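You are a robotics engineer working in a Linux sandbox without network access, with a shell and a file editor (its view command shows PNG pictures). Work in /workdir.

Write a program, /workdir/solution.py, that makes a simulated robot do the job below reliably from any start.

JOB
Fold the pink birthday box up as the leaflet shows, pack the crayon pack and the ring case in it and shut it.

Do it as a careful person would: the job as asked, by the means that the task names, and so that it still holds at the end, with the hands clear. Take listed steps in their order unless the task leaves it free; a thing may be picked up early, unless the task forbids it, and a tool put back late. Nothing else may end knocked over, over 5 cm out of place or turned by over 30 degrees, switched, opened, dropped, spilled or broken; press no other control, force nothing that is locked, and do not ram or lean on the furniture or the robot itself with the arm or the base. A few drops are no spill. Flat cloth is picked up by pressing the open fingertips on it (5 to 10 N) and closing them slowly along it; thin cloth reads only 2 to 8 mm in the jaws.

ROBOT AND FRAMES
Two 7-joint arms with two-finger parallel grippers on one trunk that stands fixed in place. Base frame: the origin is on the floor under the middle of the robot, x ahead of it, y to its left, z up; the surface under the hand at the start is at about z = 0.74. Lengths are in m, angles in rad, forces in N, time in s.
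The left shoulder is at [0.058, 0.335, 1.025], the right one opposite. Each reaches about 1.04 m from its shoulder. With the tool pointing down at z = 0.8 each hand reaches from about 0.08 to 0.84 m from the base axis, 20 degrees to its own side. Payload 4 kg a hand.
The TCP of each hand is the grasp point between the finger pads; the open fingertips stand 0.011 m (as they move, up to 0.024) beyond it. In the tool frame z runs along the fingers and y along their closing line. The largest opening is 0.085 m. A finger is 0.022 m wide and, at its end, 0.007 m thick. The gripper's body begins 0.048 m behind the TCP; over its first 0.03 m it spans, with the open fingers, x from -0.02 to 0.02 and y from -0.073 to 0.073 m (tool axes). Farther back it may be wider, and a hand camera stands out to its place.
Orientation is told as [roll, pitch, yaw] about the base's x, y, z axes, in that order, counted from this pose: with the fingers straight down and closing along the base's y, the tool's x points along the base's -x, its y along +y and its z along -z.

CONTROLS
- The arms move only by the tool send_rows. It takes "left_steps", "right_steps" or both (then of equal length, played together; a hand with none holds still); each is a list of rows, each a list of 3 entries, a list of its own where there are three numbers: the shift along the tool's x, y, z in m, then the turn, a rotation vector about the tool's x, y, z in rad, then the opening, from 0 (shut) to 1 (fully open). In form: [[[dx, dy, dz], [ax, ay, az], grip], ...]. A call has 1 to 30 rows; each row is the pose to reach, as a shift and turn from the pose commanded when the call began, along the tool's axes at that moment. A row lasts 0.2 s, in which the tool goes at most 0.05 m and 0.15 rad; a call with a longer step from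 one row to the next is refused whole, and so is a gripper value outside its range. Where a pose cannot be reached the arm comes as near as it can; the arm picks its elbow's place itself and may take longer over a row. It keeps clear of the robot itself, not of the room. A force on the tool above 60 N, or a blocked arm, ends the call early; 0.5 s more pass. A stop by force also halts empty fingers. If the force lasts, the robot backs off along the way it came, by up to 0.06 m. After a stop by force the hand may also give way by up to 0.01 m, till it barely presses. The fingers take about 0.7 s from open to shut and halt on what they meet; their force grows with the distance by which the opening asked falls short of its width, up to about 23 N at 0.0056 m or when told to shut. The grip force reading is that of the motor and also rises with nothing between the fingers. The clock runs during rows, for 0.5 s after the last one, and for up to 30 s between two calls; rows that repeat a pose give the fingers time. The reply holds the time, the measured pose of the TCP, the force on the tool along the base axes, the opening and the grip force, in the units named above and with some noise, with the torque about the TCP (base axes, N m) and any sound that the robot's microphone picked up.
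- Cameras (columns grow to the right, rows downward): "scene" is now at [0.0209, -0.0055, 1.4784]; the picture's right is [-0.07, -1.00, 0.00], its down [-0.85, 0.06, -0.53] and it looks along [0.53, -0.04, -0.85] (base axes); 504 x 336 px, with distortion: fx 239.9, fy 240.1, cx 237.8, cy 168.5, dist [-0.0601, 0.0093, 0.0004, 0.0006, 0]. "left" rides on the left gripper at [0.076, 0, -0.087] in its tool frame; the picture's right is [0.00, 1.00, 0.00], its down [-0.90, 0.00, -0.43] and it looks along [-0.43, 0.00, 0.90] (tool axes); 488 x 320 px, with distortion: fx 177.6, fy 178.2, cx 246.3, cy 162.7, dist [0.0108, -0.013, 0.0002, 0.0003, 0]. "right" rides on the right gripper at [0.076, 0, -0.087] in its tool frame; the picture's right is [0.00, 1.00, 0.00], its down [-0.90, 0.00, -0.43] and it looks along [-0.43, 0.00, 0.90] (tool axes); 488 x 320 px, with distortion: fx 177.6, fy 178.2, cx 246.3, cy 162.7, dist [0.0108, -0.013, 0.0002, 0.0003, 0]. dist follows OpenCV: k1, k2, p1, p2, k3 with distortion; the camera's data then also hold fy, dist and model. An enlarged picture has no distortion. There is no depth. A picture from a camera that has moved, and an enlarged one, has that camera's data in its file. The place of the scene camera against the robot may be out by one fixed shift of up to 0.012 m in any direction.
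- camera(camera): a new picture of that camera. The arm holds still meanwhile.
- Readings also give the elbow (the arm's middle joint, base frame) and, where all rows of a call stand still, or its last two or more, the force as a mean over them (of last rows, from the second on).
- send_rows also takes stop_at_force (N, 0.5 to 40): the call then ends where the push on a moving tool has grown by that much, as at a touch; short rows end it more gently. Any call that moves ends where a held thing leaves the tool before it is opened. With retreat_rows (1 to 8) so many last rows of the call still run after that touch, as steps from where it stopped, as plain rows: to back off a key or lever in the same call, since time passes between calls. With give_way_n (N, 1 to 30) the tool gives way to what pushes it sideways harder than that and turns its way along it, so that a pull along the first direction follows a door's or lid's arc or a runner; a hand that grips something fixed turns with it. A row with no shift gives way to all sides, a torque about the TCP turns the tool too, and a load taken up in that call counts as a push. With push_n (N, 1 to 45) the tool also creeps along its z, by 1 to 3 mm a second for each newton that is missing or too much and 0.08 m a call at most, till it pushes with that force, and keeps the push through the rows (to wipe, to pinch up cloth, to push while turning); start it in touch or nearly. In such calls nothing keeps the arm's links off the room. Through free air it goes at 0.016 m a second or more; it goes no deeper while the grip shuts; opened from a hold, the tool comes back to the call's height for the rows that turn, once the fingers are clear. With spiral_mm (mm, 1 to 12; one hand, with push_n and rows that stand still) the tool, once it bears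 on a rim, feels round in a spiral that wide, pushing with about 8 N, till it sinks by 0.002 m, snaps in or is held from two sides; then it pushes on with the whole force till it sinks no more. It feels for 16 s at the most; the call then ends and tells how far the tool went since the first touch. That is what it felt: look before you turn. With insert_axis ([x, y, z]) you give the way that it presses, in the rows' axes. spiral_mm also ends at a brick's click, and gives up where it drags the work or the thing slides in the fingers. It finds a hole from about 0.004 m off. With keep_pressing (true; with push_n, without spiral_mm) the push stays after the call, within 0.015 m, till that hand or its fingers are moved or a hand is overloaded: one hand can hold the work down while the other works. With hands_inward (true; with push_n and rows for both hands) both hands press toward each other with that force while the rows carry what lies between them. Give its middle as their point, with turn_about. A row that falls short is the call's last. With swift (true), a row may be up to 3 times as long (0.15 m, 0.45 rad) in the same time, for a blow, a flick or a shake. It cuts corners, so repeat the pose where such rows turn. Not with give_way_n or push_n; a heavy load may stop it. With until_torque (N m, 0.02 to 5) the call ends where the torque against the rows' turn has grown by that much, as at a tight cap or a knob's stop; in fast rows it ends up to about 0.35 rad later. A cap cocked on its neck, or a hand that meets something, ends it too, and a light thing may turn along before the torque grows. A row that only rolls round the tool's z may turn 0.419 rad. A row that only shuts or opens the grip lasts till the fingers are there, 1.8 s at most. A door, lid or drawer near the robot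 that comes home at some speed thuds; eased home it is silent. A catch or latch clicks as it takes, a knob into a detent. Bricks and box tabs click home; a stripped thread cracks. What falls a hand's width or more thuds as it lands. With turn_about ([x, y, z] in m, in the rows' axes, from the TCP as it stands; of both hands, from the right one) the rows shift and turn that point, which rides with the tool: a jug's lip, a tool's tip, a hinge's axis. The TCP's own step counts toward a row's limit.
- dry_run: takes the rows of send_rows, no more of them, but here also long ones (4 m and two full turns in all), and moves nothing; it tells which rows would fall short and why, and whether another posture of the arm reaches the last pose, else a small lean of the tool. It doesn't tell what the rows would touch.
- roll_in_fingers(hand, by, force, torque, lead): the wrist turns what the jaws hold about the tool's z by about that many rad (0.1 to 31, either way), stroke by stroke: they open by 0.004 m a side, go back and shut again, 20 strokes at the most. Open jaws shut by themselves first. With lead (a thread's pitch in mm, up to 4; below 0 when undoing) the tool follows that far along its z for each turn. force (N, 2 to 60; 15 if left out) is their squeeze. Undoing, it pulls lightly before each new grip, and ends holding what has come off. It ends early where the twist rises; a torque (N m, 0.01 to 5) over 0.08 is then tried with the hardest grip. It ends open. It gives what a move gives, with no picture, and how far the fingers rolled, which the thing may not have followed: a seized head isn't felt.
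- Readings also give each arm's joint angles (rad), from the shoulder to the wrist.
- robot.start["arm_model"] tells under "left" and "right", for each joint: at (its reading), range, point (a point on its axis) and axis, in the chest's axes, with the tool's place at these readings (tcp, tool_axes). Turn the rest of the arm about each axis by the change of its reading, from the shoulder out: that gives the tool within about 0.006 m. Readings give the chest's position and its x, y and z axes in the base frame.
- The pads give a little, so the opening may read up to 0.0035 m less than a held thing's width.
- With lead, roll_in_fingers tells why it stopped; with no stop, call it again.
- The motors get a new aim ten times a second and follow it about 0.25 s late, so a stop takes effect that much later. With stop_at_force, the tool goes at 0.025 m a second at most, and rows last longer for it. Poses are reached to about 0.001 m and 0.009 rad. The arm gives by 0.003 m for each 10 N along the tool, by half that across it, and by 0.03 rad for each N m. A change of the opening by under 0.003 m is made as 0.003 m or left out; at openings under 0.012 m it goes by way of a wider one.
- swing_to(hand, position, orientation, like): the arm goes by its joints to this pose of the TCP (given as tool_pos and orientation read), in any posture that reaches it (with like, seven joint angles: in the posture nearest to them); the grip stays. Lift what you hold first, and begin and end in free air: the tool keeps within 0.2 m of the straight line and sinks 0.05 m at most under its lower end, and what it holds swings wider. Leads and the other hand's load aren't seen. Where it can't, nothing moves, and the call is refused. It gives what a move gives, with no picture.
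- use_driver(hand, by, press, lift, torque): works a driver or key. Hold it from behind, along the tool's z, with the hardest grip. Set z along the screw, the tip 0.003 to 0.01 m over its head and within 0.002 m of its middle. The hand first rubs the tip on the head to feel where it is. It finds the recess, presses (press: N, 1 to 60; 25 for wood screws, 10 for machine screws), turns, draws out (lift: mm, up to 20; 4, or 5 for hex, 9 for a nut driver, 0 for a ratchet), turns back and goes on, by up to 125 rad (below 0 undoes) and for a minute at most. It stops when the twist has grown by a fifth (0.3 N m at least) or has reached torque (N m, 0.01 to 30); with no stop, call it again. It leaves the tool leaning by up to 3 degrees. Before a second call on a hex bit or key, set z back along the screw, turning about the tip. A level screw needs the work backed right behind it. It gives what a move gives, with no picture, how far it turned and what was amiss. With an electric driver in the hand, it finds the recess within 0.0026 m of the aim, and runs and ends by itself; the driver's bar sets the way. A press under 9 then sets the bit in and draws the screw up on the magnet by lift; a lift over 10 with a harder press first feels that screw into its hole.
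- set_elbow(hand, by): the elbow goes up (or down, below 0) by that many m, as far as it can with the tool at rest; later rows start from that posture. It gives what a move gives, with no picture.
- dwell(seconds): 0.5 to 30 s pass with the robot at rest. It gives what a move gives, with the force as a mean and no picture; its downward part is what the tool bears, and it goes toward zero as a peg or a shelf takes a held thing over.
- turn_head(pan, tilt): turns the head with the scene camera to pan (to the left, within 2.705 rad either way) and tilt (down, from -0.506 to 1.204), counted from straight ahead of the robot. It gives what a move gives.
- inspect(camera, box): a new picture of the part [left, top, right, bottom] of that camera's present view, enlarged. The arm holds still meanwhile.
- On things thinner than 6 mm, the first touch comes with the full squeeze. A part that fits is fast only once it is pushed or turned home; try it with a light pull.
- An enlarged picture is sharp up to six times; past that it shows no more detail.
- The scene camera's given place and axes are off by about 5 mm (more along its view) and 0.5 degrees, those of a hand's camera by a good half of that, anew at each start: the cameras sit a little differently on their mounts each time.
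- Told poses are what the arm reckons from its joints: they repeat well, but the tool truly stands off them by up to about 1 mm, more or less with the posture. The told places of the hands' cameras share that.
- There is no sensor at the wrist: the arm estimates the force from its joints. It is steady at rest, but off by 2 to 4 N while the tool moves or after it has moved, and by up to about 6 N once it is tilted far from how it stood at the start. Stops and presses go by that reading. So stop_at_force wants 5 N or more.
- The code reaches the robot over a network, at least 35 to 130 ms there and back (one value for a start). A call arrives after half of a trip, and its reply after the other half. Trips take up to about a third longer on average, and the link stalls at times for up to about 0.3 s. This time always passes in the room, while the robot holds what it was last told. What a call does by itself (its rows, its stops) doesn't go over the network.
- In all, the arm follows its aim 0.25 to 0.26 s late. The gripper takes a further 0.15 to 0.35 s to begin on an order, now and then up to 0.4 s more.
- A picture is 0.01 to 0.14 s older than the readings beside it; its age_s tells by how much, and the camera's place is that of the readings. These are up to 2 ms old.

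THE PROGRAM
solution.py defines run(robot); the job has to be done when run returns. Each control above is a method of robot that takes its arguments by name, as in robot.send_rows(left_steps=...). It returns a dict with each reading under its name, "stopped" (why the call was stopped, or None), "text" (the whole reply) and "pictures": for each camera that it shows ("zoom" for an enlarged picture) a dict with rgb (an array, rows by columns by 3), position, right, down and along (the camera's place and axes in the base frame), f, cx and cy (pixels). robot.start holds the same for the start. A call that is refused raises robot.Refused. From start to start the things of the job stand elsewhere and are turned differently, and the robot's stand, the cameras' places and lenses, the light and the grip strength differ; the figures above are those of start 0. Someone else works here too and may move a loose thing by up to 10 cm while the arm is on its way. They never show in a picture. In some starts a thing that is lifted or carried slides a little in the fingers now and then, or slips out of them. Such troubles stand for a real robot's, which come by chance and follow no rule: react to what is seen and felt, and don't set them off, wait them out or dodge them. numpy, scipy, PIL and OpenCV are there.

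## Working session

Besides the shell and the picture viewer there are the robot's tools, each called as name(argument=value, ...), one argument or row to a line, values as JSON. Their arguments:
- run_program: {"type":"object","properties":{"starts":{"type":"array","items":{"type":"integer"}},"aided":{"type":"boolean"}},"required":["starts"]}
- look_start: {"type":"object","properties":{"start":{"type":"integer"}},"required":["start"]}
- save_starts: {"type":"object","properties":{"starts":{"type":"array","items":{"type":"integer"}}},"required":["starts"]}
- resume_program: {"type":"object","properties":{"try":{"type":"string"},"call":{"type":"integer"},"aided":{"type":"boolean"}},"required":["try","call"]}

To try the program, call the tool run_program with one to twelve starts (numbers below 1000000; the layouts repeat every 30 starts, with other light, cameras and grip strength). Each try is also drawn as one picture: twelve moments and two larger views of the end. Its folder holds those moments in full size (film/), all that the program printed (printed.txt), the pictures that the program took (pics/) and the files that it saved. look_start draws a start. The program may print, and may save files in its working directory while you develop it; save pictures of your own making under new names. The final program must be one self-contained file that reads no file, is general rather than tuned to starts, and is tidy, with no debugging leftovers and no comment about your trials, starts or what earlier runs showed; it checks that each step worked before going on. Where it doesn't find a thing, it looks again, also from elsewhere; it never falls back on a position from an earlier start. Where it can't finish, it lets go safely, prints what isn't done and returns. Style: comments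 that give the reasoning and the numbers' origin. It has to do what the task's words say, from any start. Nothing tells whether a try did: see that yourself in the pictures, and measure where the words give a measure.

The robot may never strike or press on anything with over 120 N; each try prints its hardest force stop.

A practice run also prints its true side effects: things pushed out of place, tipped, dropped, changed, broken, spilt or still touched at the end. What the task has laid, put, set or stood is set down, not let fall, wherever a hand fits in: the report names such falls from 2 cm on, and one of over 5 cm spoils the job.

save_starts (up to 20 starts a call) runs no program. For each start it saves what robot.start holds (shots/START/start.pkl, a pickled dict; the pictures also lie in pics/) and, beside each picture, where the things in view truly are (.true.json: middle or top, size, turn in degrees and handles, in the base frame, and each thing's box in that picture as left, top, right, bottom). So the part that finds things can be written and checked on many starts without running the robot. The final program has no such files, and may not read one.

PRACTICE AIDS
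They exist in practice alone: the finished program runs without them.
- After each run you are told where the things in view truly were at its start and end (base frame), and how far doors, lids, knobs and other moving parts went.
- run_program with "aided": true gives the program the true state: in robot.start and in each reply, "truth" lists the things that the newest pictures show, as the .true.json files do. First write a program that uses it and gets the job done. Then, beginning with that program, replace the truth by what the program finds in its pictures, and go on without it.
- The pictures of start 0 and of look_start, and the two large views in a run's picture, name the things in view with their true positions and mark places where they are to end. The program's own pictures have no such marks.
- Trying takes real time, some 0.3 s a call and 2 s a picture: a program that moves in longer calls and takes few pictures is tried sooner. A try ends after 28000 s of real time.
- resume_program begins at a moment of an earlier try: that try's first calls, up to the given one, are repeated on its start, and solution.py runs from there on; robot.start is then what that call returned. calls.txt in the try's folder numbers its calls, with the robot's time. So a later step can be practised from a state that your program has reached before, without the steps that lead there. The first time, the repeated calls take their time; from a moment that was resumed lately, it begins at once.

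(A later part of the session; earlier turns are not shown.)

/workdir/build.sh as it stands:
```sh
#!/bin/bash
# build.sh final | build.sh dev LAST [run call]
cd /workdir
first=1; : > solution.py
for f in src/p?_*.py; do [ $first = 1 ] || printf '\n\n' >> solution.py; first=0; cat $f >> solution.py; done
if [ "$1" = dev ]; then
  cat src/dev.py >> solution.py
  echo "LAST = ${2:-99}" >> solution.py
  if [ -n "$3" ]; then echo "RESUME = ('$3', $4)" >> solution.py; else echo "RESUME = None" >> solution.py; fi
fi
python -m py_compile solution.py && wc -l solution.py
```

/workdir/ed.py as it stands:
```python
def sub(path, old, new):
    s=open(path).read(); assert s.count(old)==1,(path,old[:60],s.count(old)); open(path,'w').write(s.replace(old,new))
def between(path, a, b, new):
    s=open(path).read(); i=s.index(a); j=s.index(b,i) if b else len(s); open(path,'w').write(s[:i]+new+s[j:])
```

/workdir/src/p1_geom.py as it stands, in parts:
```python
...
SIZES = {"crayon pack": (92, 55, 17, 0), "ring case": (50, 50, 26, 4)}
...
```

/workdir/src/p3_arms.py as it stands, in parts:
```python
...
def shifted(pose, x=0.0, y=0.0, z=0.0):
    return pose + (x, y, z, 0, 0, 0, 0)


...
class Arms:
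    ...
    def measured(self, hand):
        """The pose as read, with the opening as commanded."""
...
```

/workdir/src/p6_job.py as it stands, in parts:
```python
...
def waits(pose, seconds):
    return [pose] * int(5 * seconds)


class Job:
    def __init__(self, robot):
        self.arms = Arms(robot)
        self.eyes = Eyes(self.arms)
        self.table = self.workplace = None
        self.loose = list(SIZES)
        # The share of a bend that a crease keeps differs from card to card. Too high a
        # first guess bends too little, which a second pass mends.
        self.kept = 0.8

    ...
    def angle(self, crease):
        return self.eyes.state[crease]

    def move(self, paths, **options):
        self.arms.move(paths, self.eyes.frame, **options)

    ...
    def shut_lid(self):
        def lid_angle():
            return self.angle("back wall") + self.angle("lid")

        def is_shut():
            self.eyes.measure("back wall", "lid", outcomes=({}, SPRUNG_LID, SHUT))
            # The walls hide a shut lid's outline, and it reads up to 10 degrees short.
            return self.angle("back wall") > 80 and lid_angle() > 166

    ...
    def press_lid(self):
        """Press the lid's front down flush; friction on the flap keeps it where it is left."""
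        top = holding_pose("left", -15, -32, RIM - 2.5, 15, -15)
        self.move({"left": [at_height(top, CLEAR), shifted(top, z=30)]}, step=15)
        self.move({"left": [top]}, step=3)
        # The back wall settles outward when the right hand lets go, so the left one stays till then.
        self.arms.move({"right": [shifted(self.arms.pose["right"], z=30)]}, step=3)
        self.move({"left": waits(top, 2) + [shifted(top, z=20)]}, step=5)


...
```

resume_program(
  try="054_start101",
  call=344,
  aided=true,
)

```text
start 101: the program ran to its end; ended at 721 s after 33 calls; force stops 0; side effects: none; picture: runs/057_start101/film.png
truly, at the start (base frame, m): pink birthday box middle [0.4, -0.104, 0.741], turned -111.0 degrees; crayon pack middle [0.333, -0.307, 0.748], turned -35.0 degrees; pink birthday box inside top [0.402, -0.104, 0.743], turned -111.0 degrees; ring case middle [0.333, 0.151, 0.753], turned -64.0 degrees; pink birthday box right lid wing middle [0.536, -0.258, 0.741], turned to 0.0 degrees (shut 90.0, open 0.0); pink birthday box right back ear middle [0.448, -0.236, 0.741], turned to 0.0 degrees (shut 90.0, open 0.0); pink birthday box right side middle [0.362, -0.204, 0.741], turned to -0.0 degrees (shut 90.0, open 0.0); pink birthday box lid middle [0.568, -0.168, 0.741], turned to -0.0 degrees (shut 90.0, open 0.0); pink birthday box back wall middle [0.486, -0.137, 0.741], turned to -0.0 degrees (shut 90.0, open 0.0); pink birthday box lid flap middle [0.645, -0.197, 0.741], turned to 0.0 degrees (shut 90.0, open 0.0); pink birthday box left side middle [0.438, -0.004, 0.741], turned to -0.0 degrees (shut 90.0, open 0.0); pink birthday box left front ear middle [0.352, 0.029, 0.741], turned to -0.0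 degrees (shut 90.0, open 0.0); pink birthday box left back ear middle [0.524, -0.036, 0.741], turned to 0.0 degrees (shut 90.0, open 0.0); pink birthday box right front ear middle [0.276, -0.171, 0.741], turned to -0.0 degrees (shut 90.0, open 0.0); pink birthday box left lid wing middle [0.605, -0.079, 0.741], turned to 0.0 degrees (shut 90.0, open 0.0); pink birthday box front wall middle [0.314, -0.071, 0.741], turned to -0.0 degrees (shut 90.0, open 0.0)
truly, at the end (base frame, m): pink birthday box middle [0.402, 0.009, 0.741], turned -117.0 degrees; crayon pack middle [0.381, -0.01, 0.751], turned -30.0 degrees; pink birthday box inside top [0.403, 0.008, 0.743], turned -117.0 degrees; ring case middle [0.424, 0.038, 0.756], turned -28.0 degrees; screen frame middle [0.65, 0.395, 0.748], turned -10.0 degrees; pink birthday box left front ear middle [0.369, 0.084, 0.768], turned to 89.6 degrees (shut 90.0, open 0.0); pink birthday box left side middle [0.439, 0.082, 0.767], turned to 88.8 degrees (shut 90.0, open 0.0); pink birthday box left lid wing middle [0.439, 0.074, 0.779], turned to 96.8 degrees (shut 90.0, open 0.0); pink birthday box right back ear middle [0.434, -0.068, 0.767], turned to 89.4 degrees (shut 90.0, open 0.0); pink birthday box right lid wing middle [0.37, -0.061, 0.779], turned to 90.1 degrees (shut 90.0, open 0.0); pink birthday box right side middle [0.365, -0.064, 0.767], turned to 89.0 degrees (shut 90.0, open 0.0); pink birthday box wall top middle [0.345, 0.037, 0.793], turned to 79.6 degrees (shut 90.0, open 0.0); drawing board case middle [0.607, 0.61, 0.75], turned -90.0 degrees; pink birthday box lid flap middle [0.353, 0.034, 0.782], turned to 90.7 degrees (shut 90.0, open 0.0); pink birthday box front wall middle [0.342, 0.039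, 0.767], turned to 89.5 degrees (shut 90.0, open 0.0); pink birthday box inner wall middle [0.349, 0.036, 0.769], turned to 99.5 degrees (shut 90.0, open 0.0)
truly, parts that move: pink birthday box right lid wing turns from 90 (shut) to 0 (open) degrees: 0 at the start, 0 to 93.5 on the way, 90.1 at the end; pink birthday box right back ear turns from 90 (shut) to 0 (open) degrees: 0 at the start, 0 to 89.6 on the way, 89.4 at the end; pink birthday box right side turns from 90 (shut) to 0 (open) degrees: -0 at the start, -0 to 89.1 on the way, 89 at the end; pink birthday box lid turns from 90 (shut) to 0 (open) degrees: -0 at the start, -0 to 88.3 on the way, 88 at the end; pink birthday box back wall turns from 90 (shut) to 0 (open) degrees: -0 at the start, -0 to 89.9 on the way, 87.2 at the end; pink birthday box lid flap turns from 90 (shut) to 0 (open) degrees: 0 at the start, 0 to 93.4 on the way, 90.7 at the end; pink birthday box left side turns from 90 (shut) to 0 (open) degrees: -0 at the start, -0 to 88.8 on the way, 88.8 at the end; pink birthday box left front ear turns from 90 (shut) to 0 (open) degrees: -0 at the start, -0 to 90.1 on the way, 89.6 at the end
345 rw90 lfe90 ls89 rbe89 f91 rs89 l88 wt80 fw90 iw100 lw97 bw87 lbe89|k0.59
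```

```bash
cd /workdir && cut -c1-230 runs/057_start101/trace.txt | sed -n '16,45p'
```

```text
357 662  l [-69. -65.  58.] F[-2. -1. 22.] w0.0 r [ 77. 166.  64.] F[ 1.  0. -2.] w2.9 rw=90 l=41 
358 667  l [-71. -65.  58.] F[-5. -4. 22.] w0.0 r [ 80. 109. 124.] F[ 2.  6. -3.] w3.2 b@[ 396.    7.  745. -120.    2.] cp@[375. -10. 756. -33.   2.] rc@[421.  36. 759. -31.   2.] l=21 wt=80 iw=100 bw=50 lbe=86 
359 671  l [-70. -64.  58.] F[-2. -0. 19.] w0.0 r [ 77. 132. 131.] F[-1.  2. -1.] w36.0 b@[ 400.    8.  742. -118.    0.] cp@[380. -11. 752. -30.   0.] rc@[423.  37. 756. -29.   0.] bw=19 lbe=84 
360 674  l [-70. -64.  58.] F[-1.  1. 18.] w0.0 r [ -0. 260.  37.] F[-0. -2.  3.] w0.0 
361 682  l [-70. -65.  58.] F[-2. -2. 19.] w0.0 r [-50. 105.  35.] F[-0.  1.  1.] w0.0 rbe=87 l=40 bw=52 lbe=86 
362 686  l [-70. -64.  58.] F[-3. -1. 19.] w0.0 r [-50.  50.  69.] F[0. 0. 0.] w0.0 rbe=90 l=57 bw=90 lbe=90 
363 687  l [-70. -64.  58.] F[-3. -1. 19.] w0.0 r [-51.  60.  61.] F[ 0. -3.  5.] w0.0 l=66 bw=84 
364 689  l [-70. -64.  58.] F[-3. -1. 18.] w0.0 r [-52.  61.  58.] F[ 1. -1. 20.] w0.0 l=68 
365 693  l [ -29. -112.   80.] F[ 1. -1. -0.] w0.0 r [-52.  61.  58.] F[ 0. -1. 20.] w0.0 
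366 697  l [-29. -69.  58.] F[ 0. -4.  1.] w0.0 r [-53.  63.  59.] F[-1.  2. 20.] w0.0 f=88 
367 701  l [-29. -68.  58.] F[ 1. -1.  0.] w0.0 r [-54.  60.  55.] F[-0.  0. 22.] w0.0 cp@[381.  -9. 752. -30.   0.] f=93 l=82 bw=86 
368 703  l [-29. -92. 110.] F[ 1.  0. -1.] w0.0 r [-54.  60.  55.] F[-0.  0. 22.] w0.0 
369 707  l [-14. -34.  85.] F[1. 1. 1.] w0.0 r [-54.  60.  55.] F[-1.  1. 21.] w0.0 
370 709  l [-14. -33.  64.] F[-1. -5. 22.] w0.0 r [-54.  60.  55.] F[-2. -0. 19.] w0.0 b@[ 402.    9.  741. -117.    0.] f=90 l=88 lw=97 
371 712  l [-14. -33.  64.] F[-1. -5. 23.] w0.0 r [-50.  58.  72.] F[-0. -1. -0.] w0.0 
372 716  l [-14. -34.  75.] F[ 0.  1. -2.] w0.0 
373 717  l [-14. -33. 109.] F[ 0.  2. -1.] w0.0 r [-50.  59. 113.] F[-1. -1.  0.] w0.0 
374 719  l [-319. -170.  150.] F[2. 0. 0.] w0.0 r [336. 176. 150.] F[-1.  1. -1.] w0.0 
375 721 swing_to right[-0.6, 0.31, -0.59, 2.02, 0.22, 0.87, -0.11]->[-0.87, 0.44, -1.0, 2.01, 0.46, 0.94, -0.37] 
376 0 camera 
377 0 inspect 
    fit share 0.89 bw=87 l=84 err [1.9 0.2 0.2] {'f': -34, 'rbe': -5, 'rw': 8}
```

```bash
cd /workdir && python - <<'EOF'
from ed import *
p='src/p6_job.py'
sub(p,'''        self.move({"left": waits(top, 2) + [shifted(top, z=20)]}, step=5)
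''','''        self.move({"left": waits(top, 2)})
        self.is_flush = self.arms.measured("left")[2] < top[2] + 4
        self.move({"left": [shifted(top, z=20)]}, step=5)
''')
sub(p,'''            return self.angle("back wall") > 80 and lid_angle() > 166''','''            return self.is_flush and self.angle("back wall") > 80 and lid_angle() > 166''')
sub(p,'''        self.loose = list(SIZES)
''','''        self.loose = list(SIZES)
        self.is_flush = False       # whether the lid last went right down under the fingers
''')
EOF
./build.sh dev 13
```

```text
1687 solution.py
```

run_program(
  starts=[120,121,124,125,126,127,128,129],
  aided=true,
)

```text
start 120: the program ran to its end; ended at 633 s after 327 calls; force stops 0; side effects: none; picture: runs/058_start120/film.png
truly, at the start (base frame, m): pink birthday box middle [0.5, -0.011, 0.742], turned -121.0 degrees; crayon pack middle [0.434, -0.213, 0.748], turned -19.0 degrees; pink birthday box inside top [0.501, -0.012, 0.743], turned -121.0 degrees; ring case middle [0.589, 0.204, 0.753], turned 167.0 degrees; pink birthday box right back ear middle [0.524, -0.15, 0.742], turned to -0.0 degrees (shut 90.0, open 0.0); pink birthday box right lid wing middle [0.607, -0.187, 0.742], turned to -0.0 degrees (shut 90.0, open 0.0); pink birthday box right side middle [0.445, -0.103, 0.742], turned to -0.0 degrees (shut 90.0, open 0.0); pink birthday box back wall middle [0.579, -0.059, 0.742], turned to -0.1 degrees (shut 90.0, open 0.0); pink birthday box lid middle [0.654, -0.103, 0.742], turned to 0.1 degrees (shut 90.0, open 0.0); pink birthday box left front ear middle [0.476, 0.128, 0.742], turned to -0.0 degrees (shut 90.0, open 0.0); pink birthday box right front ear middle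 [0.365, -0.055, 0.742], turned to -0.0 degrees (shut 90.0, open 0.0); pink birthday box inner wall middle [0.372, 0.066, 0.742], turned to 0.0 degrees (shut 90.0, open 0.0); pink birthday box wall top middle [0.396, 0.051, 0.742], turned to -0.0 degrees (shut 90.0, open 0.0); pink birthday box front wall middle [0.421, 0.036, 0.742], turned to -0.1 degrees (shut 90.0, open 0.0); pink birthday box left side middle [0.555, 0.081, 0.742], turned to -0.0 degrees (shut 90.0, open 0.0); pink birthday box lid flap middle [0.724, -0.146, 0.742], turned to -0.0 degrees (shut 90.0, open 0.0)
truly, at the end (base frame, m): pink birthday box middle [0.452, 0.016, 0.741], turned -119.0 degrees; crayon pack middle [0.446, -0.007, 0.751], turned -29.0 degrees; pink birthday box inside top [0.454, 0.015, 0.743], turned -119.0 degrees; ring case middle [0.475, 0.047, 0.756], turned -119.0 degrees; pink birthday box left side middle [0.492, 0.088, 0.767], turned to 89.4 degrees (shut 90.0, open 0.0); pink birthday box left lid wing middle [0.493, 0.079, 0.773], turned to 98.1 degrees (shut 90.0, open 0.0); pink birthday box wall top middle [0.397, 0.047, 0.793], turned to 78.4 degrees (shut 90.0, open 0.0); pink birthday box right side middle [0.412, -0.055, 0.767], turned to 89.4 degrees (shut 90.0, open 0.0); pink birthday box right lid wing middle [0.419, -0.053, 0.772], turned to 90.4 degrees (shut 90.0, open 0.0); pink birthday box right back ear middle [0.482, -0.061, 0.767], turned to 89.7 degrees (shut 90.0, open 0.0); pink birthday box front wall middle [0.394, 0.049, 0.767], turned to 89.6 degrees (shut 90.0, open 0.0); pink birthday box inner wall middle [0.4, 0.045, 0.769], turned to 100.6 degrees (shut 90.0, open 0.0); pink birthday box lid flap middle [0.404, 0.043, 0.769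], turned to 86.5 degrees (shut 90.0, open 0.0); pink birthday box lid middle [0.459, 0.013, 0.791], turned to 93.3 degrees (shut 90.0, open 0.0); pink birthday box left back ear middle [0.534, 0.032, 0.767], turned to 89.7 degrees (shut 90.0, open 0.0); pink birthday box back wall middle [0.511, -0.017, 0.767], turned to 87.6 degrees (shut 90.0, open 0.0)
truly, parts that move: pink birthday box right back ear turns from 90 (shut) to 0 (open) degrees: -0 at the start, -42.1 to 147.1 on the way, 89.7 at the end; pink birthday box right lid wing turns from 90 (shut) to 0 (open) degrees: -0 at the start, -0 to 172 on the way, 90.4 at the end; pink birthday box right side turns from 90 (shut) to 0 (open) degrees: -0 at the start, -0 to 150.4 on the way, 89.4 at the end; pink birthday box back wall turns from 90 (shut) to 0 (open) degrees: -0.1 at the start, -0.3 to 90.5 on the way, 87.6 at the end; pink birthday box lid turns from 90 (shut) to 0 (open) degrees: 0.1 at the start, -0.1 to 93.3 on the way, 93.3 at the end; pink birthday box left front ear turns from 90 (shut) to 0 (open) degrees: -0 at the start, -31 to 147.4 on the way, 89.6 at the end; pink birthday box right front ear turns from 90 (shut) to 0 (open) degrees: -0 at the start, -42.1 to 146.8 on the way, 89.6 at the end; pink birthday box inner wall turns from 90 (shut) to 0 (open) degrees: 0 at the start, -1.6 to 128.3 on the way, 100.6 at the end
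cal [-0.1  0.4 -0. ]
0|24 rs84|61 ls83|78 lfe86 ls74 lbe86|96 rbe85 rs75 rfe85|114 rs84 ls84|  ! 171 :  in row 1 (right hand): the held thing left the tool; 
  ! 184 :  in row 4 (right hand): the held thing left the tool; 
127 iw100 wt78 fw90|192 lw99|209 rw99|226 f41|  ! 254 : " in row 14 (right hand): the force on the tool changed by as much as was asked; the commanded pose now lies
242|276|294 rw90 bw88 l93 f86 lbe90|k0.56

start 121: the program ran to its end; ended at 616 s after 319 calls; force stops 0; side effects: none; picture: runs/058_start121/film.png
truly, at the start (base frame, m): pink birthday box middle [0.494, -0.073, 0.742], turned -122.0 degrees; crayon pack middle [0.425, -0.277, 0.748], turned 34.0 degrees; pink birthday box inside top [0.495, -0.074, 0.743], turned -122.0 degrees; ring case middle [0.4, 0.224, 0.753], turned 172.0 degrees; pink birthday box left front ear middle [0.472, 0.067, 0.742], turned to -0.0 degrees (shut 90.0, open 0.0); pink birthday box left side middle [0.55, 0.018, 0.742], turned to -0.0 degrees (shut 90.0, open 0.0); pink birthday box right back ear middle [0.515, -0.213, 0.742], turned to -0.0 degrees (shut 90.0, open 0.0); pink birthday box left back ear middle [0.628, -0.031, 0.742], turned to -0.0 degrees (shut 90.0, open 0.0); pink birthday box right side middle [0.437, -0.164, 0.742], turned to -0.0 degrees (shut 90.0, open 0.0); pink birthday box front wall middle [0.415, -0.024, 0.742], turned to -0.1 degrees (shut 90.0, open 0.0); pink birthday box right lid wing middle [0.598, -0.251, 0.742], turned to -0.0 degrees (shut 90.0, open 0.0); pink birthday box wall top middle [0.391, -0.009, 0.742], turned to -0.0 degrees (shut 90.0, open 0.0); pink birthday box inner wall middle [0.367, 0.006, 0.742], turned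 to 0.0 degrees (shut 90.0, open 0.0); pink birthday box back wall middle [0.572, -0.122, 0.742], turned to -0.0 degrees (shut 90.0, open 0.0); pink birthday box right front ear middle [0.359, -0.115, 0.742], turned to -0.0 degrees (shut 90.0, open 0.0); pink birthday box lid middle [0.646, -0.168, 0.742], turned to 0.1 degrees (shut 90.0, open 0.0)
truly, at the end (base frame, m): pink birthday box middle [0.414, 0.013, 0.741], turned -118.0 degrees; crayon pack middle [0.407, -0.012, 0.751], turned -28.0 degrees; pink birthday box inside top [0.415, 0.012, 0.743], turned -118.0 degrees; ring case middle [0.435, 0.04, 0.756], turned -118.0 degrees; pink birthday box left side middle [0.453, 0.085, 0.767], turned to 89.3 degrees (shut 90.0, open 0.0); pink birthday box left lid wing middle [0.451, 0.077, 0.773], turned to 98.7 degrees (shut 90.0, open 0.0); pink birthday box right back ear middle [0.445, -0.064, 0.767], turned to 89.6 degrees (shut 90.0, open 0.0); pink birthday box right side middle [0.375, -0.059, 0.767], turned to 89.3 degrees (shut 90.0, open 0.0); pink birthday box right lid wing middle [0.38, -0.056, 0.772], turned to 90.4 degrees (shut 90.0, open 0.0); screen frame middle [0.7, 0.445, 0.748], turned -10.0 degrees; pink birthday box wall top middle [0.358, 0.043, 0.793], turned to 80.0 degrees (shut 90.0, open 0.0); pink birthday box front wall middle [0.355, 0.045, 0.767], turned to 89.5 degrees (shut 90.0, open 0.0); pink birthday box inner wall middle [0.361, 0.041, 0.769], turned to 99.1 degrees (shut 90.0, open 0.0); pink birthday box lid flap middle [0.364, 0.04, 0.769], turned to 89.1 degrees (shut 90.0, open 0.0); pink birthday box lid middle [0.418, 0.011, 0.791], turned to 91.1 degrees (shut 90.0, open 0.0); pink birthday box left back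 ear middle [0.495, 0.03, 0.767], turned to 89.6 degrees (shut 90.0, open 0.0)
truly, parts that move: pink birthday box left front ear turns from 90 (shut) to 0 (open) degrees: -0 at the start, -41.9 to 148.1 on the way, 89.6 at the end; pink birthday box left side turns from 90 (shut) to 0 (open) degrees: -0 at the start, -0 to 150.4 on the way, 89.3 at the end; pink birthday box right back ear turns from 90 (shut) to 0 (open) degrees: -0 at the start, -42.6 to 149.3 on the way, 89.6 at the end; pink birthday box left back ear turns from 90 (shut) to 0 (open) degrees: -0 at the start, -41.9 to 147.3 on the way, 89.6 at the end; pink birthday box right side turns from 90 (shut) to 0 (open) degrees: -0 at the start, -0 to 150.5 on the way, 89.3 at the end; pink birthday box front wall turns from 90 (shut) to 0 (open) degrees: -0.1 at the start, -2.3 to 90.6 on the way, 89.5 at the end; pink birthday box right lid wing turns from 90 (shut) to 0 (open) degrees: -0 at the start, -0 to 172 on the way, 90.4 at the end; pink birthday box wall top turns from 90 (shut) to 0 (open) degrees: -0 at the start, -0 to 81.8 on the way, 80 at the end
cal [0.6 0.1 0.4]
0|24 rs84|61 ls84|78 lfe86 ls75 lbe86|96 rbe86 rs74 rfe88|114 ls85 rs84|  ! 165 :  in row 3 (right hand): the held thing left the tool; 
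  ! 193 :  in row 1 (right hand): the held thing left the tool; 
127 fw90 wt80 iw99|200 lw99|217 rw99|234 f52|250|268|  ? fit 319 share 0.83 bw=91 l=116 err [ 2.6 -0.9  0.2] {'l': 25, 'f': -34, 'rw': 9}
286 lbe90 rw90 bw90 l91 f89|k0.59

start 124: the program ran to its end; ended at 612 s after 325 calls; force stops 0; side effects: none; picture: runs/058_start124/film.png
truly, at the start (base frame, m): pink birthday box middle [0.428, 0.048, 0.741], turned -62.0 degrees; crayon pack middle [0.527, -0.171, 0.748], turned -114.0 degrees; pink birthday box inside top [0.43, 0.049, 0.743], turned -62.0 degrees; ring case middle [0.525, 0.324, 0.753], turned 1.0 degrees; pink birthday box right side middle [0.479, -0.046, 0.741], turned to -0.0 degrees (shut 90.0, open 0.0); pink birthday box right front ear middle [0.397, -0.09, 0.741], turned to -0.0 degrees (shut 90.0, open 0.0); pink birthday box right back ear middle [0.559, -0.003, 0.741], turned to 0.0 degrees (shut 90.0, open 0.0); pink birthday box left lid wing middle [0.543, 0.219, 0.741], turned to 0.0 degrees (shut 90.0, open 0.0); pink birthday box left back ear middle [0.458, 0.186, 0.741], turned to 0.0 degrees (shut 90.0, open 0.0); pink birthday box front wall middle [0.347, 0.004, 0.741], turned to -0.0 degrees (shut 90.0, open 0.0); pink birthday box wall top middle [0.321, -0.009, 0.741], turned to -0.0 degrees (shut 90.0, open 0.0); pink birthday box right lid wing middle [0.634, 0.05, 0.741], turned to 0.0 degrees (shut 90.0, open 0.0); pink birthday box inner wall middle [0.296, -0.023, 0.741], turned to -0.0 degrees (shut 90.0, open 0.0); pink birthday box back wall middle [0.509, 0.092, 0.741], turned to -0.0 degrees (shut 90.0, open 0.0); pink birthday box left side middle [0.377, 0.142,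 0.741], turned to -0.0 degrees (shut 90.0, open 0.0); pink birthday box lid middle [0.586, 0.133, 0.741], turned to -0.0 degrees (shut 90.0, open 0.0)
truly, at the end (base frame, m): pink birthday box middle [0.411, 0.012, 0.741], turned -118.0 degrees; crayon pack middle [0.406, -0.011, 0.751], turned 152.0 degrees; ring case middle [0.433, 0.042, 0.756], turned 63.0 degrees; pink birthday box left side middle [0.45, 0.084, 0.767], turned to 89.5 degrees (shut 90.0, open 0.0); pink birthday box left lid wing middle [0.451, 0.075, 0.772], turned to 98.4 degrees (shut 90.0, open 0.0); pink birthday box right back ear middle [0.442, -0.065, 0.767], turned to 89.7 degrees (shut 90.0, open 0.0); pink birthday box right lid wing middle [0.379, -0.058, 0.772], turned to 90.5 degrees (shut 90.0, open 0.0); pink birthday box right side middle [0.373, -0.06, 0.767], turned to 89.5 degrees (shut 90.0, open 0.0); pink birthday box wall top middle [0.356, 0.042, 0.793], turned to 80.5 degrees (shut 90.0, open 0.0); pink birthday box front wall middle [0.353, 0.043, 0.767], turned to 89.5 degrees (shut 90.0, open 0.0); pink birthday box inner wall middle [0.359, 0.04, 0.768], turned to 98.6 degrees (shut 90.0, open 0.0); pink birthday box lid flap middle [0.363, 0.038, 0.769], turned to 86.2 degrees (shut 90.0, open 0.0); pink birthday box lid middle [0.418, 0.009, 0.791], turned to 93.6 degrees (shut 90.0, open 0.0); screen frame middle [0.7, 0.545, 0.748], turned -10.0 degrees; pink birthday box back wall middle [0.471, -0.02, 0.767], turned to 87.6 degrees (shut 90.0, open 0.0)
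truly, parts that move: pink birthday box right side turns from 90 (shut) to 0 (open) degrees: -0 at the start, -0 to 152.1 on the way, 89.5 at the end; pink birthday box right front ear turns from 90 (shut) to 0 (open) degrees: -0 at the start, -48.8 to 147.2 on the way, 89.6 at the end; pink birthday box right back ear turns from 90 (shut) to 0 (open) degrees: 0 at the start, -48.8 to 148.4 on the way, 89.7 at the end; pink birthday box left lid wing turns from 90 (shut) to 0 (open) degrees: 0 at the start, 0 to 172 on the way, 98.4 at the end; pink birthday box left back ear turns from 90 (shut) to 0 (open) degrees: 0 at the start, -32.2 to 147.1 on the way, 89.7 at the end; pink birthday box front wall turns from 90 (shut) to 0 (open) degrees: -0 at the start, -2.7 to 90.6 on the way, 89.5 at the end; pink birthday box wall top turns from 90 (shut) to 0 (open) degrees: -0 at the start, -0.6 to 81.8 on the way, 80.5 at the end; pink birthday box right lid wing turns from 90 (shut) to 0 (open) degrees: 0 at the start, 0 to 170.8 on the way, 90.5 at the end
cal [1.1 0.5 0. ]
0|24 ls83|74 rs85|91 lbe85 ls72 lfe86|109 rs76 rfe85 rbe86|127 rs86 ls84|  ! 184 :  in row 4 (right hand): the held thing left the tool; , heard: click, click
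140 fw90 wt80 iw99|192 lw99|222 rw98|239 f44|255|273|  ? fit 325 share 0.84 bw=88 l=125 err [ 3.   0.9 -0.4] {'l': 31, 'f': -43, 'lbe': -4, 'rw': 8}
291 lbe90 rw90 bw88 l94 f86|k0.45

start 125: the program ran to its end; ended at 610 s after 323 calls; force stops 0; side effects: none; picture: runs/058_start125/film.png
truly, at the start (base frame, m): pink birthday box middle [0.44, -0.054, 0.741], turned -68.0 degrees; crayon pack middle [0.525, -0.266, 0.748], turned -120.0 degrees; pink birthday box inside top [0.442, -0.053, 0.743], turned -68.0 degrees; ring case middle [0.602, 0.185, 0.753], turned -164.0 degrees; pink birthday box left lid wing middle [0.573, 0.104, 0.741], turned to 0.0 degrees (shut 90.0, open 0.0); pink birthday box left back ear middle [0.485, 0.08, 0.741], turned to 0.0 degrees (shut 90.0, open 0.0); pink birthday box right side middle [0.481, -0.153, 0.741], turned to -0.0 degrees (shut 90.0, open 0.0); pink birthday box right back ear middle [0.566, -0.118, 0.741], turned to 0.0 degrees (shut 90.0, open 0.0); pink birthday box right front ear middle [0.395, -0.188, 0.741], turned to -0.0 degrees (shut 90.0, open 0.0); pink birthday box left side middle [0.4, 0.045, 0.741], turned to -0.0 degrees (shut 90.0, open 0.0); pink birthday box lid middle [0.606, 0.014, 0.741], turned to -0.0 degrees (shut 90.0, open 0.0); pink birthday box back wall middle [0.526, -0.019, 0.741], turned to -0.0 degrees (shut 90.0, open 0.0); pink birthday box lid flap middle [0.683, 0.045, 0.741], turned to 0.0 degrees (shut 90.0, open 0.0); pink birthday box right lid wing middle [0.645, -0.074, 0.741], turned to 0.0 degrees (shut 90.0, open 0.0); pink birthday box left front ear middle [0.314, 0.01, 0.741], turned to -0.0 degrees (shut 90.0, open 0.0); pink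 birthday box front wall middle [0.355, -0.089, 0.741], turned to -0.0 degrees (shut 90.0, open 0.0)
truly, at the end (base frame, m): pink birthday box middle [0.412, 0.008, 0.741], turned -119.0 degrees; crayon pack middle [0.406, -0.017, 0.751], turned 151.0 degrees; ring case middle [0.434, 0.037, 0.756], turned -121.0 degrees; screen frame middle [0.65, 0.445, 0.748], turned -10.0 degrees; pink birthday box left side middle [0.452, 0.08, 0.767], turned to 89.4 degrees (shut 90.0, open 0.0); pink birthday box left lid wing middle [0.453, 0.071, 0.773], turned to 96.9 degrees (shut 90.0, open 0.0); pink birthday box right back ear middle [0.442, -0.069, 0.767], turned to 89.4 degrees (shut 90.0, open 0.0); pink birthday box right lid wing middle [0.379, -0.061, 0.773], turned to 89.9 degrees (shut 90.0, open 0.0); pink birthday box right side middle [0.373, -0.063, 0.767], turned to 89.4 degrees (shut 90.0, open 0.0); pink birthday box wall top middle [0.357, 0.039, 0.793], turned to 79.0 degrees (shut 90.0, open 0.0); pink birthday box front wall middle [0.354, 0.041, 0.767], turned to 89.5 degrees (shut 90.0, open 0.0); pink birthday box inner wall middle [0.36, 0.037, 0.769], turned to 100.1 degrees (shut 90.0, open 0.0); pink birthday box lid flap middle [0.364, 0.035, 0.77], turned to 86.6 degrees (shut 90.0, open 0.0); pink birthday box back wall middle [0.472, -0.025, 0.767], turned to 87.7 degrees (shut 90.0, open 0.0); pink birthday box lid middle [0.419, 0.005, 0.792], turned to 93.2 degrees (shut 90.0, open 0.0); drawing board case middle [0.607, 0.66, 0.75], turned -90.0 degrees
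truly, parts that move: pink birthday box left lid wing turns from 90 (shut) to 0 (open) degrees: 0 at the start, 0 to 169.3 on the way, 96.9 at the end; pink birthday box left back ear turns from 90 (shut) to 0 (open) degrees: 0 at the start, -39.3 to 143.1 on the way, 89.4 at the end; pink birthday box right side turns from 90 (shut) to 0 (open) degrees: -0 at the start, -0 to 150.3 on the way, 89.4 at the end; pink birthday box right back ear turns from 90 (shut) to 0 (open) degrees: 0 at the start, -42 to 146.1 on the way, 89.4 at the end; pink birthday box right front ear turns from 90 (shut) to 0 (open) degrees: -0 at the start, -42.1 to 148.8 on the way, 89.6 at the end; pink birthday box left side turns from 90 (shut) to 0 (open) degrees: -0 at the start, -0 to 149.7 on the way, 89.4 at the end; pink birthday box lid turns from 90 (shut) to 0 (open) degrees: -0 at the start, -0.1 to 93.2 on the way, 93.2 at the end; pink birthday box back wall turns from 90 (shut) to 0 (open) degrees: -0 at the start, -0.5 to 90.5 on the way, 87.7 at the end
cal [ 1.2 -0.4  0.3]
0|24 ls83|74 rs84|91 lbe84 ls74 lfe84|109 rs75 rbe85 rfe86|127 rs85 ls84|140 fw90 wt79 iw100|204 lw97|221 rw95|238 f41|254|272|  ? fit 323 share 0.85 bw=88 l=127 err [ 2.8 -0.4 -0.1] {'l': 34, 'f': -48, 'rw': 6}
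290 lbe89 l93 bw88 f87|k0.40

start 126: the program ran to its end; ended at 598 s after 313 calls; force stops 0; side effects: none; picture: runs/058_start126/film.png
truly, at the start (base frame, m): pink birthday box middle [0.44, -0.036, 0.741], turned -54.0 degrees; crayon pack middle [0.387, -0.228, 0.748], turned -59.0 degrees; pink birthday box inside top [0.442, -0.035, 0.743], turned -54.0 degrees; ring case middle [0.456, 0.19, 0.753], turned -143.0 degrees; pink birthday box right front ear middle [0.428, -0.177, 0.741], turned to -0.0 degrees (shut 90.0, open 0.0); pink birthday box right side middle [0.503, -0.123, 0.741], turned to -0.0 degrees (shut 90.0, open 0.0); pink birthday box left back ear middle [0.452, 0.105, 0.741], turned to 0.0 degrees (shut 90.0, open 0.0); pink birthday box left lid wing middle [0.532, 0.149, 0.741], turned to 0.0 degrees (shut 90.0, open 0.0); pink birthday box left side middle [0.378, 0.051, 0.741], turned to -0.0 degrees (shut 90.0, open 0.0); pink birthday box right back ear middle [0.577, -0.069, 0.741], turned to 0.0 degrees (shut 90.0, open 0.0); pink birthday box front wall middle [0.365, -0.09, 0.741], turned to -0.0 degrees (shut 90.0, open 0.0); pink birthday box wall top middle [0.342, -0.107, 0.741], turned to -0.0 degrees (shut 90.0, open 0.0); pink birthday box back wall middle [0.515, 0.018, 0.741], turned to -0.0 degrees (shut 90.0, open 0.0); pink birthday box inner wall middle [0.319, -0.123, 0.741], turned to -0.0 degrees (shut 90.0, open 0.0); pink birthday box lid middle [0.586, 0.069, 0.741], turned to -0.0 degrees (shut 90.0, open 0.0); pink birthday box left front ear middle [0.303, -0.003, 0.741], turned to -0.0 degrees (shut 90.0, open 0.0)
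truly, at the end (base frame, m): pink birthday box middle [0.409, 0.018, 0.741], turned -119.0 degrees; crayon pack middle [0.403, -0.006, 0.751], turned -29.0 degrees; pink birthday box inside top [0.41, 0.017, 0.743], turned -119.0 degrees; ring case middle [0.431, 0.051, 0.756], turned -29.0 degrees; pink birthday box left side middle [0.448, 0.089, 0.767], turned to 89.3 degrees (shut 90.0, open 0.0); pink birthday box left lid wing middle [0.447, 0.081, 0.773], turned to 98.7 degrees (shut 90.0, open 0.0); pink birthday box right back ear middle [0.439, -0.06, 0.767], turned to 89.5 degrees (shut 90.0, open 0.0); pink birthday box wall top middle [0.353, 0.048, 0.793], turned to 79.2 degrees (shut 90.0, open 0.0); pink birthday box right lid wing middle [0.374, -0.051, 0.773], turned to 90.3 degrees (shut 90.0, open 0.0); pink birthday box right side middle [0.369, -0.054, 0.767], turned to 89.3 degrees (shut 90.0, open 0.0); pink birthday box front wall middle [0.35, 0.05, 0.767], turned to 89.5 degrees (shut 90.0, open 0.0); pink birthday box inner wall middle [0.356, 0.046, 0.769], turned to 99.9 degrees (shut 90.0, open 0.0); pink birthday box lid flap middle [0.36, 0.044, 0.771], turned to 88.7 degrees (shut 90.0, open 0.0); screen frame middle [0.7, 0.495, 0.748], turned -10.0 degrees; pink birthday box lid middle [0.414, 0.015, 0.792], turned to 91.3 degrees (shut 90.0, open 0.0); pink birthday box back wall middle [0.467, -0.015, 0.767], turned to 89.1 degrees (shut 90.0, open 0.0)
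truly, parts that move: pink birthday box right front ear turns from 90 (shut) to 0 (open) degrees: -0 at the start, -46.1 to 145.7 on the way, 89.6 at the end; pink birthday box right side turns from 90 (shut) to 0 (open) degrees: -0 at the start, -0 to 151.4 on the way, 89.3 at the end; pink birthday box left back ear turns from 90 (shut) to 0 (open) degrees: 0 at the start, -27.9 to 147.7 on the way, 89.5 at the end; pink birthday box left lid wing turns from 90 (shut) to 0 (open) degrees: 0 at the start, 0 to 172 on the way, 98.7 at the end; pink birthday box left side turns from 90 (shut) to 0 (open) degrees: -0 at the start, -0 to 146.8 on the way, 89.3 at the end; pink birthday box right back ear turns from 90 (shut) to 0 (open) degrees: 0 at the start, -46.1 to 147.3 on the way, 89.5 at the end; pink birthday box front wall turns from 90 (shut) to 0 (open) degrees: -0 at the start, -2.7 to 90.5 on the way, 89.5 at the end; pink birthday box wall top turns from 90 (shut) to 0 (open) degrees: -0 at the start, -0 to 80.8 on the way, 79.2 at the end
cal [-0.2  1.1 -0.5]
0|24 ls82|75 rs85|92 lbe86 ls72 lfe86|110 rfe84 rs76 rbe86|128 rs86 ls83|  ! 185 :  in row 4 (right hand): the held thing left the tool; , heard: click, click
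141 ls89 fw90 wt79 iw100|193 lw99|210 rw99|227 f53|243|261|279 lbe90 bw89 l91 f89 rw90|k0.48

start 127: the program ran to its end; ended at 853 s after 482 calls; force stops 0; side effects: none; picture: runs/058_start127/film.png
truly, at the start (base frame, m): pink birthday box middle [0.465, -0.002, 0.741], turned -71.0 degrees; crayon pack middle [0.465, -0.213, 0.748], turned -120.0 degrees; pink birthday box inside top [0.466, -0.001, 0.743], turned -71.0 degrees; ring case middle [0.678, 0.229, 0.753], turned 119.0 degrees; pink birthday box right side middle [0.499, -0.103, 0.741], turned to -0.0 degrees (shut 90.0, open 0.0); pink birthday box right front ear middle [0.411, -0.133, 0.741], turned to -0.0 degrees (shut 90.0, open 0.0); pink birthday box right back ear middle [0.586, -0.074, 0.741], turned to 0.0 degrees (shut 90.0, open 0.0); pink birthday box left back ear middle [0.517, 0.129, 0.741], turned to 0.0 degrees (shut 90.0, open 0.0); pink birthday box left lid wing middle [0.606, 0.148, 0.741], turned to 0.0 degrees (shut 90.0, open 0.0); pink birthday box left side middle [0.43, 0.1, 0.741], turned to -0.0 degrees (shut 90.0, open 0.0); pink birthday box front wall middle [0.377, -0.031, 0.741], turned to -0.0 degrees (shut 90.0, open 0.0); pink birthday box wall top middle [0.35, -0.041, 0.741], turned to -0.0 degrees (shut 90.0, open 0.0); pink birthday box inner wall middle [0.323, -0.05, 0.741], turned to -0.0 degrees (shut 90.0, open 0.0); pink birthday box right lid wing middle [0.668, -0.034, 0.741], turned to 0.0 degrees (shut 90.0, open 0.0); pink birthday box back wall middle [0.552, 0.028, 0.741], turned to -0.0 degrees (shut 90.0, open 0.0); pink birthday box lid middle [0.634, 0.056, 0.741], turned to -0.0 degrees (shut 90.0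, open 0.0)
truly, at the end (base frame, m): pink birthday box middle [0.384, 0.068, 0.742], turned -115.0 degrees; crayon pack middle [0.465, -0.213, 0.748], turned -120.0 degrees; pink birthday box inside top [0.386, 0.068, 0.743], turned -115.0 degrees; ring case middle [0.678, 0.229, 0.753], turned 119.0 degrees; pink birthday box left side middle [0.421, 0.145, 0.767], turned to 83.2 degrees (shut 90.0, open 0.0); pink birthday box left front ear middle [0.349, 0.147, 0.77], turned to 85.7 degrees (shut 90.0, open 0.0); pink birthday box inner wall middle [0.318, 0.1, 0.796], turned to 70.3 degrees (shut 90.0, open 0.0); pink birthday box wall top middle [0.296, 0.11, 0.785], turned to 39.6 degrees (shut 90.0, open 0.0); pink birthday box front wall middle [0.31, 0.104, 0.762], turned to 52.2 degrees (shut 90.0, open 0.0); pink birthday box left back ear middle [0.469, 0.09, 0.77], turned to 82.2 degrees (shut 90.0, open 0.0); pink birthday box right lid wing middle [0.508, -0.097, 0.742], turned to 0.1 degrees (shut 90.0, open 0.0); pink birthday box right front ear middle [0.302, 0.047, 0.77], turned to 86.2 degrees (shut 90.0, open 0.0); pink birthday box right back ear middle [0.42, -0.01, 0.769], turned to 85.2 degrees (shut 90.0, open 0.0); pink birthday box back wall middle [0.468, 0.029, 0.741], turned to -0.0 degrees (shut 90.0, open 0.0); pink birthday box left lid wing middle [0.59, 0.076, 0.742], turned to 0.1 degrees (shut 90.0, open 0.0); pink birthday box right side middle [0.348, -0.007, 0.767], turned to 84.8 degrees (shut 90.0, open 0.0)
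truly, parts that move: pink birthday box right side turns from 90 (shut) to 0 (open) degrees: -0 at the start, -0 to 150.2 on the way, 84.8 at the end; pink birthday box right front ear turns from 90 (shut) to 0 (open) degrees: -0 at the start, -41.2 to 147.6 on the way, 86.2 at the end; pink birthday box right back ear turns from 90 (shut) to 0 (open) degrees: 0 at the start, -41.2 to 148.3 on the way, 85.2 at the end; pink birthday box left back ear turns from 90 (shut) to 0 (open) degrees: 0 at the start, -27.9 to 146.8 on the way, 82.2 at the end; pink birthday box left lid wing turns from 90 (shut) to 0 (open) degrees: 0 at the start, 0 to 0.1 on the way, 0.1 at the end; pink birthday box left side turns from 90 (shut) to 0 (open) degrees: -0 at the start, -0 to 147 on the way, 83.2 at the end; pink birthday box front wall turns from 90 (shut) to 0 (open) degrees: -0 at the start, -2.7 to 90.6 on the way, 52.2 at the end; pink birthday box wall top turns from 90 (shut) to 0 (open) degrees: -0 at the start, -0 to 74.4 on the way, 39.6 at the end
cal [-0.4  0.3 -0.4]
0|24 ls82|61 rs84|78 lbe85 ls73 lfe86|96 rs75 rfe86 rbe86|114 rs85 ls83|  ! 171 :  in row 4 (right hand): the held thing left the tool; 
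  ! 209 :  in row 1 (right hand): the held thing left the tool; 
  ? fit 231 share 0.10 fw=1 iw=27 err [ 54.5 -27.7  -2.9] {'fw': -51, 'wt': -25, 'iw': -43}
  ? fit 280 share 0.10 fw=17 iw=4 err [ 53.5 -26.3  -2.6] {'fw': -35, 'wt': -25, 'iw': -67}
  ? fit 329 share 0.10 fw=11 iw=10 err [ 56.  -29.   -3.5] {'fw': -41, 'wt': -25, 'iw': -61}
  ! 359 :  in row 4 (right hand): the held thing left the tool; 
  ? fit 380 share 0.16 fw=21 iw=7 err [ 46.2 -22.6  -1.2] {'fw': -31, 'wt': -24, 'iw': -63}
  ! 406 :  in row 13 (right hand): the held thing left the tool; 
  ? fit 430 share 0.16 fw=21 iw=7 err [ 45.9 -22.6  -1.5] {'fw': -31, 'wt': -24, 'iw': -63}
  ! 460 :  in row 4 (right hand): the held thing left the tool; 
  ? fit 480 share 0.10 fw=11 iw=10 err [ 56.6 -28.4  -3.3] {'fw': -41, 'wt': -25, 'iw': -60}
FAILED 127 raising and locking the front wall GiveUp('it did not take')
k0.57

start 128: the program ran to its end; ended at 639 s after 347 calls; force stops 0; side effects: none; picture: runs/058_start128/film.png
truly, at the start (base frame, m): pink birthday box middle [0.384, 0.02, 0.742], turned -100.0 degrees; crayon pack middle [0.334, -0.248, 0.748], turned -147.0 degrees; pink birthday box inside top [0.385, 0.019, 0.743], turned -100.0 degrees; ring case middle [0.354, 0.221, 0.753], turned -32.0 degrees; pink birthday box right back ear middle [0.455, -0.102, 0.742], turned to -0.0 degrees (shut 90.0, open 0.0); pink birthday box left back ear middle [0.493, 0.108, 0.742], turned to -0.0 degrees (shut 90.0, open 0.0); pink birthday box left side middle [0.403, 0.125, 0.742], turned to -0.0 degrees (shut 90.0, open 0.0); pink birthday box right side middle [0.364, -0.086, 0.742], turned to -0.0 degrees (shut 90.0, open 0.0); pink birthday box right lid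 wing middle [0.546, -0.108, 0.742], turned to -0.0 degrees (shut 90.0, open 0.0); pink birthday box left lid wing middle [0.58, 0.081, 0.742], turned to -0.0 degrees (shut 90.0, open 0.0); pink birthday box left front ear middle [0.312, 0.142, 0.742], turned to -0.0 degrees (shut 90.0, open 0.0); pink birthday box right front ear middle [0.273, -0.069, 0.742], turned to -0.0 degrees (shut 90.0, open 0.0); pink birthday box back wall middle [0.474, 0.003, 0.742], turned to -0.0 degrees (shut 90.0, open 0.0); pink birthday box lid middle [0.56, -0.013, 0.742], turned to 0.1 degrees (shut 90.0, open 0.0); pink birthday box front wall middle [0.293, 0.036, 0.742], turned to -0.1 degrees (shut 90.0, open 0.0); pink birthday box lid flap middle [0.641, -0.028, 0.742], turned to -0.0 degrees (shut 90.0, open 0.0)
truly, at the end (base frame, m): pink birthday box middle [0.41, 0.015, 0.741], turned -118.0 degrees; crayon pack middle [0.403, -0.007, 0.751], turned 152.0 degrees; ring case middle [0.432, 0.047, 0.756], turned 63.0 degrees; pink birthday box left front ear middle [0.378, 0.091, 0.767], turned to 89.6 degrees (shut 90.0, open 0.0); pink birthday box left side middle [0.448, 0.087, 0.767], turned to 89.3 degrees (shut 90.0, open 0.0); screen frame middle [0.65, 0.495, 0.748], turned -10.0 degrees; pink birthday box left lid wing middle [0.447, 0.08, 0.772], turned to 97.7 degrees (shut 90.0, open 0.0); pink birthday box right back ear middle [0.441, -0.062, 0.767], turned to 89.6 degrees (shut 90.0, open 0.0); pink birthday box right side middle [0.372, -0.058, 0.767], turned to 89.3 degrees (shut 90.0, open 0.0); pink birthday box right lid wing middle [0.376, -0.054, 0.772], turned to 90.3 degrees (shut 90.0, open 0.0); pink birthday box wall top middle [0.354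, 0.044, 0.793], turned to 78.1 degrees (shut 90.0, open 0.0); pink birthday box front wall middle [0.351, 0.046, 0.767], turned to 89.6 degrees (shut 90.0, open 0.0); pink birthday box inner wall middle [0.357, 0.043, 0.769], turned to 100.9 degrees (shut 90.0, open 0.0); pink birthday box lid flap middle [0.36, 0.041, 0.769], turned to 88.8 degrees (shut 90.0, open 0.0); pink birthday box lid middle [0.414, 0.012, 0.791], turned to 91.3 degrees (shut 90.0, open 0.0); pink birthday box back wall middle [0.469, -0.016, 0.767], turned to 89.8 degrees (shut 90.0, open 0.0)
truly, parts that move: pink birthday box right back ear turns from 90 (shut) to 0 (open) degrees: -0 at the start, -48.1 to 146.4 on the way, 89.6 at the end; pink birthday box left back ear turns from 90 (shut) to 0 (open) degrees: -0 at the start, -29.9 to 145.8 on the way, 89.6 at the end; pink birthday box left side turns from 90 (shut) to 0 (open) degrees: -0 at the start, -0 to 147.4 on the way, 89.3 at the end; pink birthday box right side turns from 90 (shut) to 0 (open) degrees: -0 at the start, -0 to 152 on the way, 89.3 at the end; pink birthday box right lid wing turns from 90 (shut) to 0 (open) degrees: -0 at the start, -0 to 169.2 on the way, 90.3 at the end; pink birthday box left lid wing turns from 90 (shut) to 0 (open) degrees: -0 at the start, -0 to 170.4 on the way, 97.7 at the end; pink birthday box left front ear turns from 90 (shut) to 0 (open) degrees: -0 at the start, -29.9 to 146.7 on the way, 89.6 at the end; pink birthday box right front ear turns from 90 (shut) to 0 (open) degrees: -0 at the start, -48.2 to 144.1 on the way, 89.6 at the end
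cal [ 0.3  0.7 -0.3]
0|43 rs84|80 ls83|97 lbe85 ls74 lfe84|115 rbe84 rs76 rfe84|133 ls84 rs85|  ! 184 :  in row 2 (right hand): the held thing left the tool; 
  ! 211 :  in row 4 (right hand): the held thing left the tool; , heard: click, click
146 fw90 wt78 iw101|219 lw98|236 rw97|253 f53|Trying again: the crayon pack is not where it was.
269|296|  ? fit 347 share 0.82 bw=91 l=116 err [2.  0.9 0.4] {'l': 25, 'f': -34, 'rbe': -4, 'rw': 7}
314 lbe90 rw90 bw90 l91 f89|k0.61

start 129: the program ran to its end; ended at 619 s after 320 calls; force stops 0; side effects: none; picture: runs/058_start129/film.png
truly, at the start (base frame, m): pink birthday box middle [0.501, -0.062, 0.741], turned -51.0 degrees; crayon pack middle [0.565, -0.268, 0.748], turned -44.0 degrees; pink birthday box inside top [0.502, -0.061, 0.743], turned -51.0 degrees; ring case middle [0.519, 0.238, 0.753], turned 87.0 degrees; pink birthday box right front ear middle [0.497, -0.204, 0.741], turned to -0.0 degrees (shut 90.0, open 0.0); pink birthday box right side middle [0.569, -0.145, 0.741], turned to -0.0 degrees (shut 90.0, open 0.0); pink birthday box front wall middle [0.429, -0.121, 0.741], turned to -0.0 degrees (shut 90.0, open 0.0); pink birthday box wall top middle [0.407, -0.139, 0.741], turned to -0.0 degrees (shut 90.0, open 0.0); pink birthday box inner wall middle [0.385, -0.157, 0.741], turned to -0.0 degrees (shut 90.0, open 0.0); pink birthday box right back ear middle [0.64, -0.087, 0.741], turned to 0.0 degrees (shut 90.0, open 0.0); pink birthday box left lid wing middle [0.582, 0.127, 0.741], turned to 0.0 degrees (shut 90.0, open 0.0); pink birthday box left back ear middle [0.505, 0.079, 0.741], turned to 0.0 degrees (shut 90.0, open 0.0); pink birthday box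 left front ear middle [0.362, -0.038, 0.741], turned to -0.0 degrees (shut 90.0, open 0.0); pink birthday box back wall middle [0.573, -0.004, 0.741], turned to -0.0 degrees (shut 90.0, open 0.0); pink birthday box left side middle [0.433, 0.021, 0.741], turned to -0.0 degrees (shut 90.0, open 0.0); pink birthday box lid middle [0.64, 0.051, 0.741], turned to -0.0 degrees (shut 90.0, open 0.0)
truly, at the end (base frame, m): pink birthday box middle [0.411, 0.014, 0.741], turned -119.0 degrees; crayon pack middle [0.404, -0.009, 0.751], turned -29.0 degrees; ring case middle [0.432, 0.048, 0.756], turned 151.0 degrees; pink birthday box left side middle [0.45, 0.086, 0.767], turned to 89.4 degrees (shut 90.0, open 0.0); pink birthday box left lid wing middle [0.45, 0.077, 0.773], turned to 98.2 degrees (shut 90.0, open 0.0); pink birthday box right back ear middle [0.44, -0.063, 0.767], turned to 89.7 degrees (shut 90.0, open 0.0); pink birthday box right lid wing middle [0.377, -0.055, 0.773], turned to 90.4 degrees (shut 90.0, open 0.0); pink birthday box right side middle [0.371, -0.057, 0.767], turned to 89.4 degrees (shut 90.0, open 0.0); screen frame middle [0.7, 0.445, 0.748], turned -10.0 degrees; pink birthday box wall top middle [0.355, 0.045, 0.793], turned to 78.2 degrees (shut 90.0, open 0.0); pink birthday box front wall middle [0.352, 0.047, 0.767], turned to 89.6 degrees (shut 90.0, open 0.0); pink birthday box inner wall middle [0.358, 0.043, 0.769], turned to 100.8 degrees (shut 90.0, open 0.0); pink birthday box lid flap middle [0.362, 0.041, 0.77], turned to 86.5 degrees (shut 90.0, open 0.0); pink birthday box lid middle [0.417, 0.011, 0.792], turned to 93.3 degrees (shut 90.0, open 0.0); pink birthday box left back ear middle [0.492, 0.031, 0.767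], turned to 89.7 degrees (shut 90.0, open 0.0); pink birthday box back wall middle [0.47, -0.018, 0.767], turned to 87.6 degrees (shut 90.0, open 0.0)
truly, parts that move: pink birthday box right front ear turns from 90 (shut) to 0 (open) degrees: -0 at the start, -39.2 to 147.1 on the way, 89.6 at the end; pink birthday box right side turns from 90 (shut) to 0 (open) degrees: -0 at the start, -0 to 149.6 on the way, 89.4 at the end; pink birthday box front wall turns from 90 (shut) to 0 (open) degrees: -0 at the start, -2.6 to 90.6 on the way, 89.6 at the end; pink birthday box wall top turns from 90 (shut) to 0 (open) degrees: -0 at the start, -0 to 80 on the way, 78.2 at the end; pink birthday box inner wall turns from 90 (shut) to 0 (open) degrees: -0 at the start, -0.9 to 126.9 on the way, 100.8 at the end; pink birthday box right back ear turns from 90 (shut) to 0 (open) degrees: 0 at the start, -39.2 to 148.8 on the way, 89.7 at the end; pink birthday box left lid wing turns from 90 (shut) to 0 (open) degrees: 0 at the start, 0 to 172 on the way, 98.2 at the end; pink birthday box left back ear turns from 90 (shut) to 0 (open) degrees: 0 at the start, -26.8 to 148.6 on the way, 89.7 at the end
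cal [-1.1  0.7  0.1]
0|24 ls81|62 rs84|79 lbe86 lfe86 ls72|97 rfe85 rs76 rbe86|115 rs85 ls82|  ! 192 :  in row 4 (right hand): the held thing left the tool; , heard: click, click
128 fw90 wt78 iw101 ls89|200 lw99|217 rw99|234 f54|250|268|286 lbe90 bw88 l93 rw90 f86|k0.48
```

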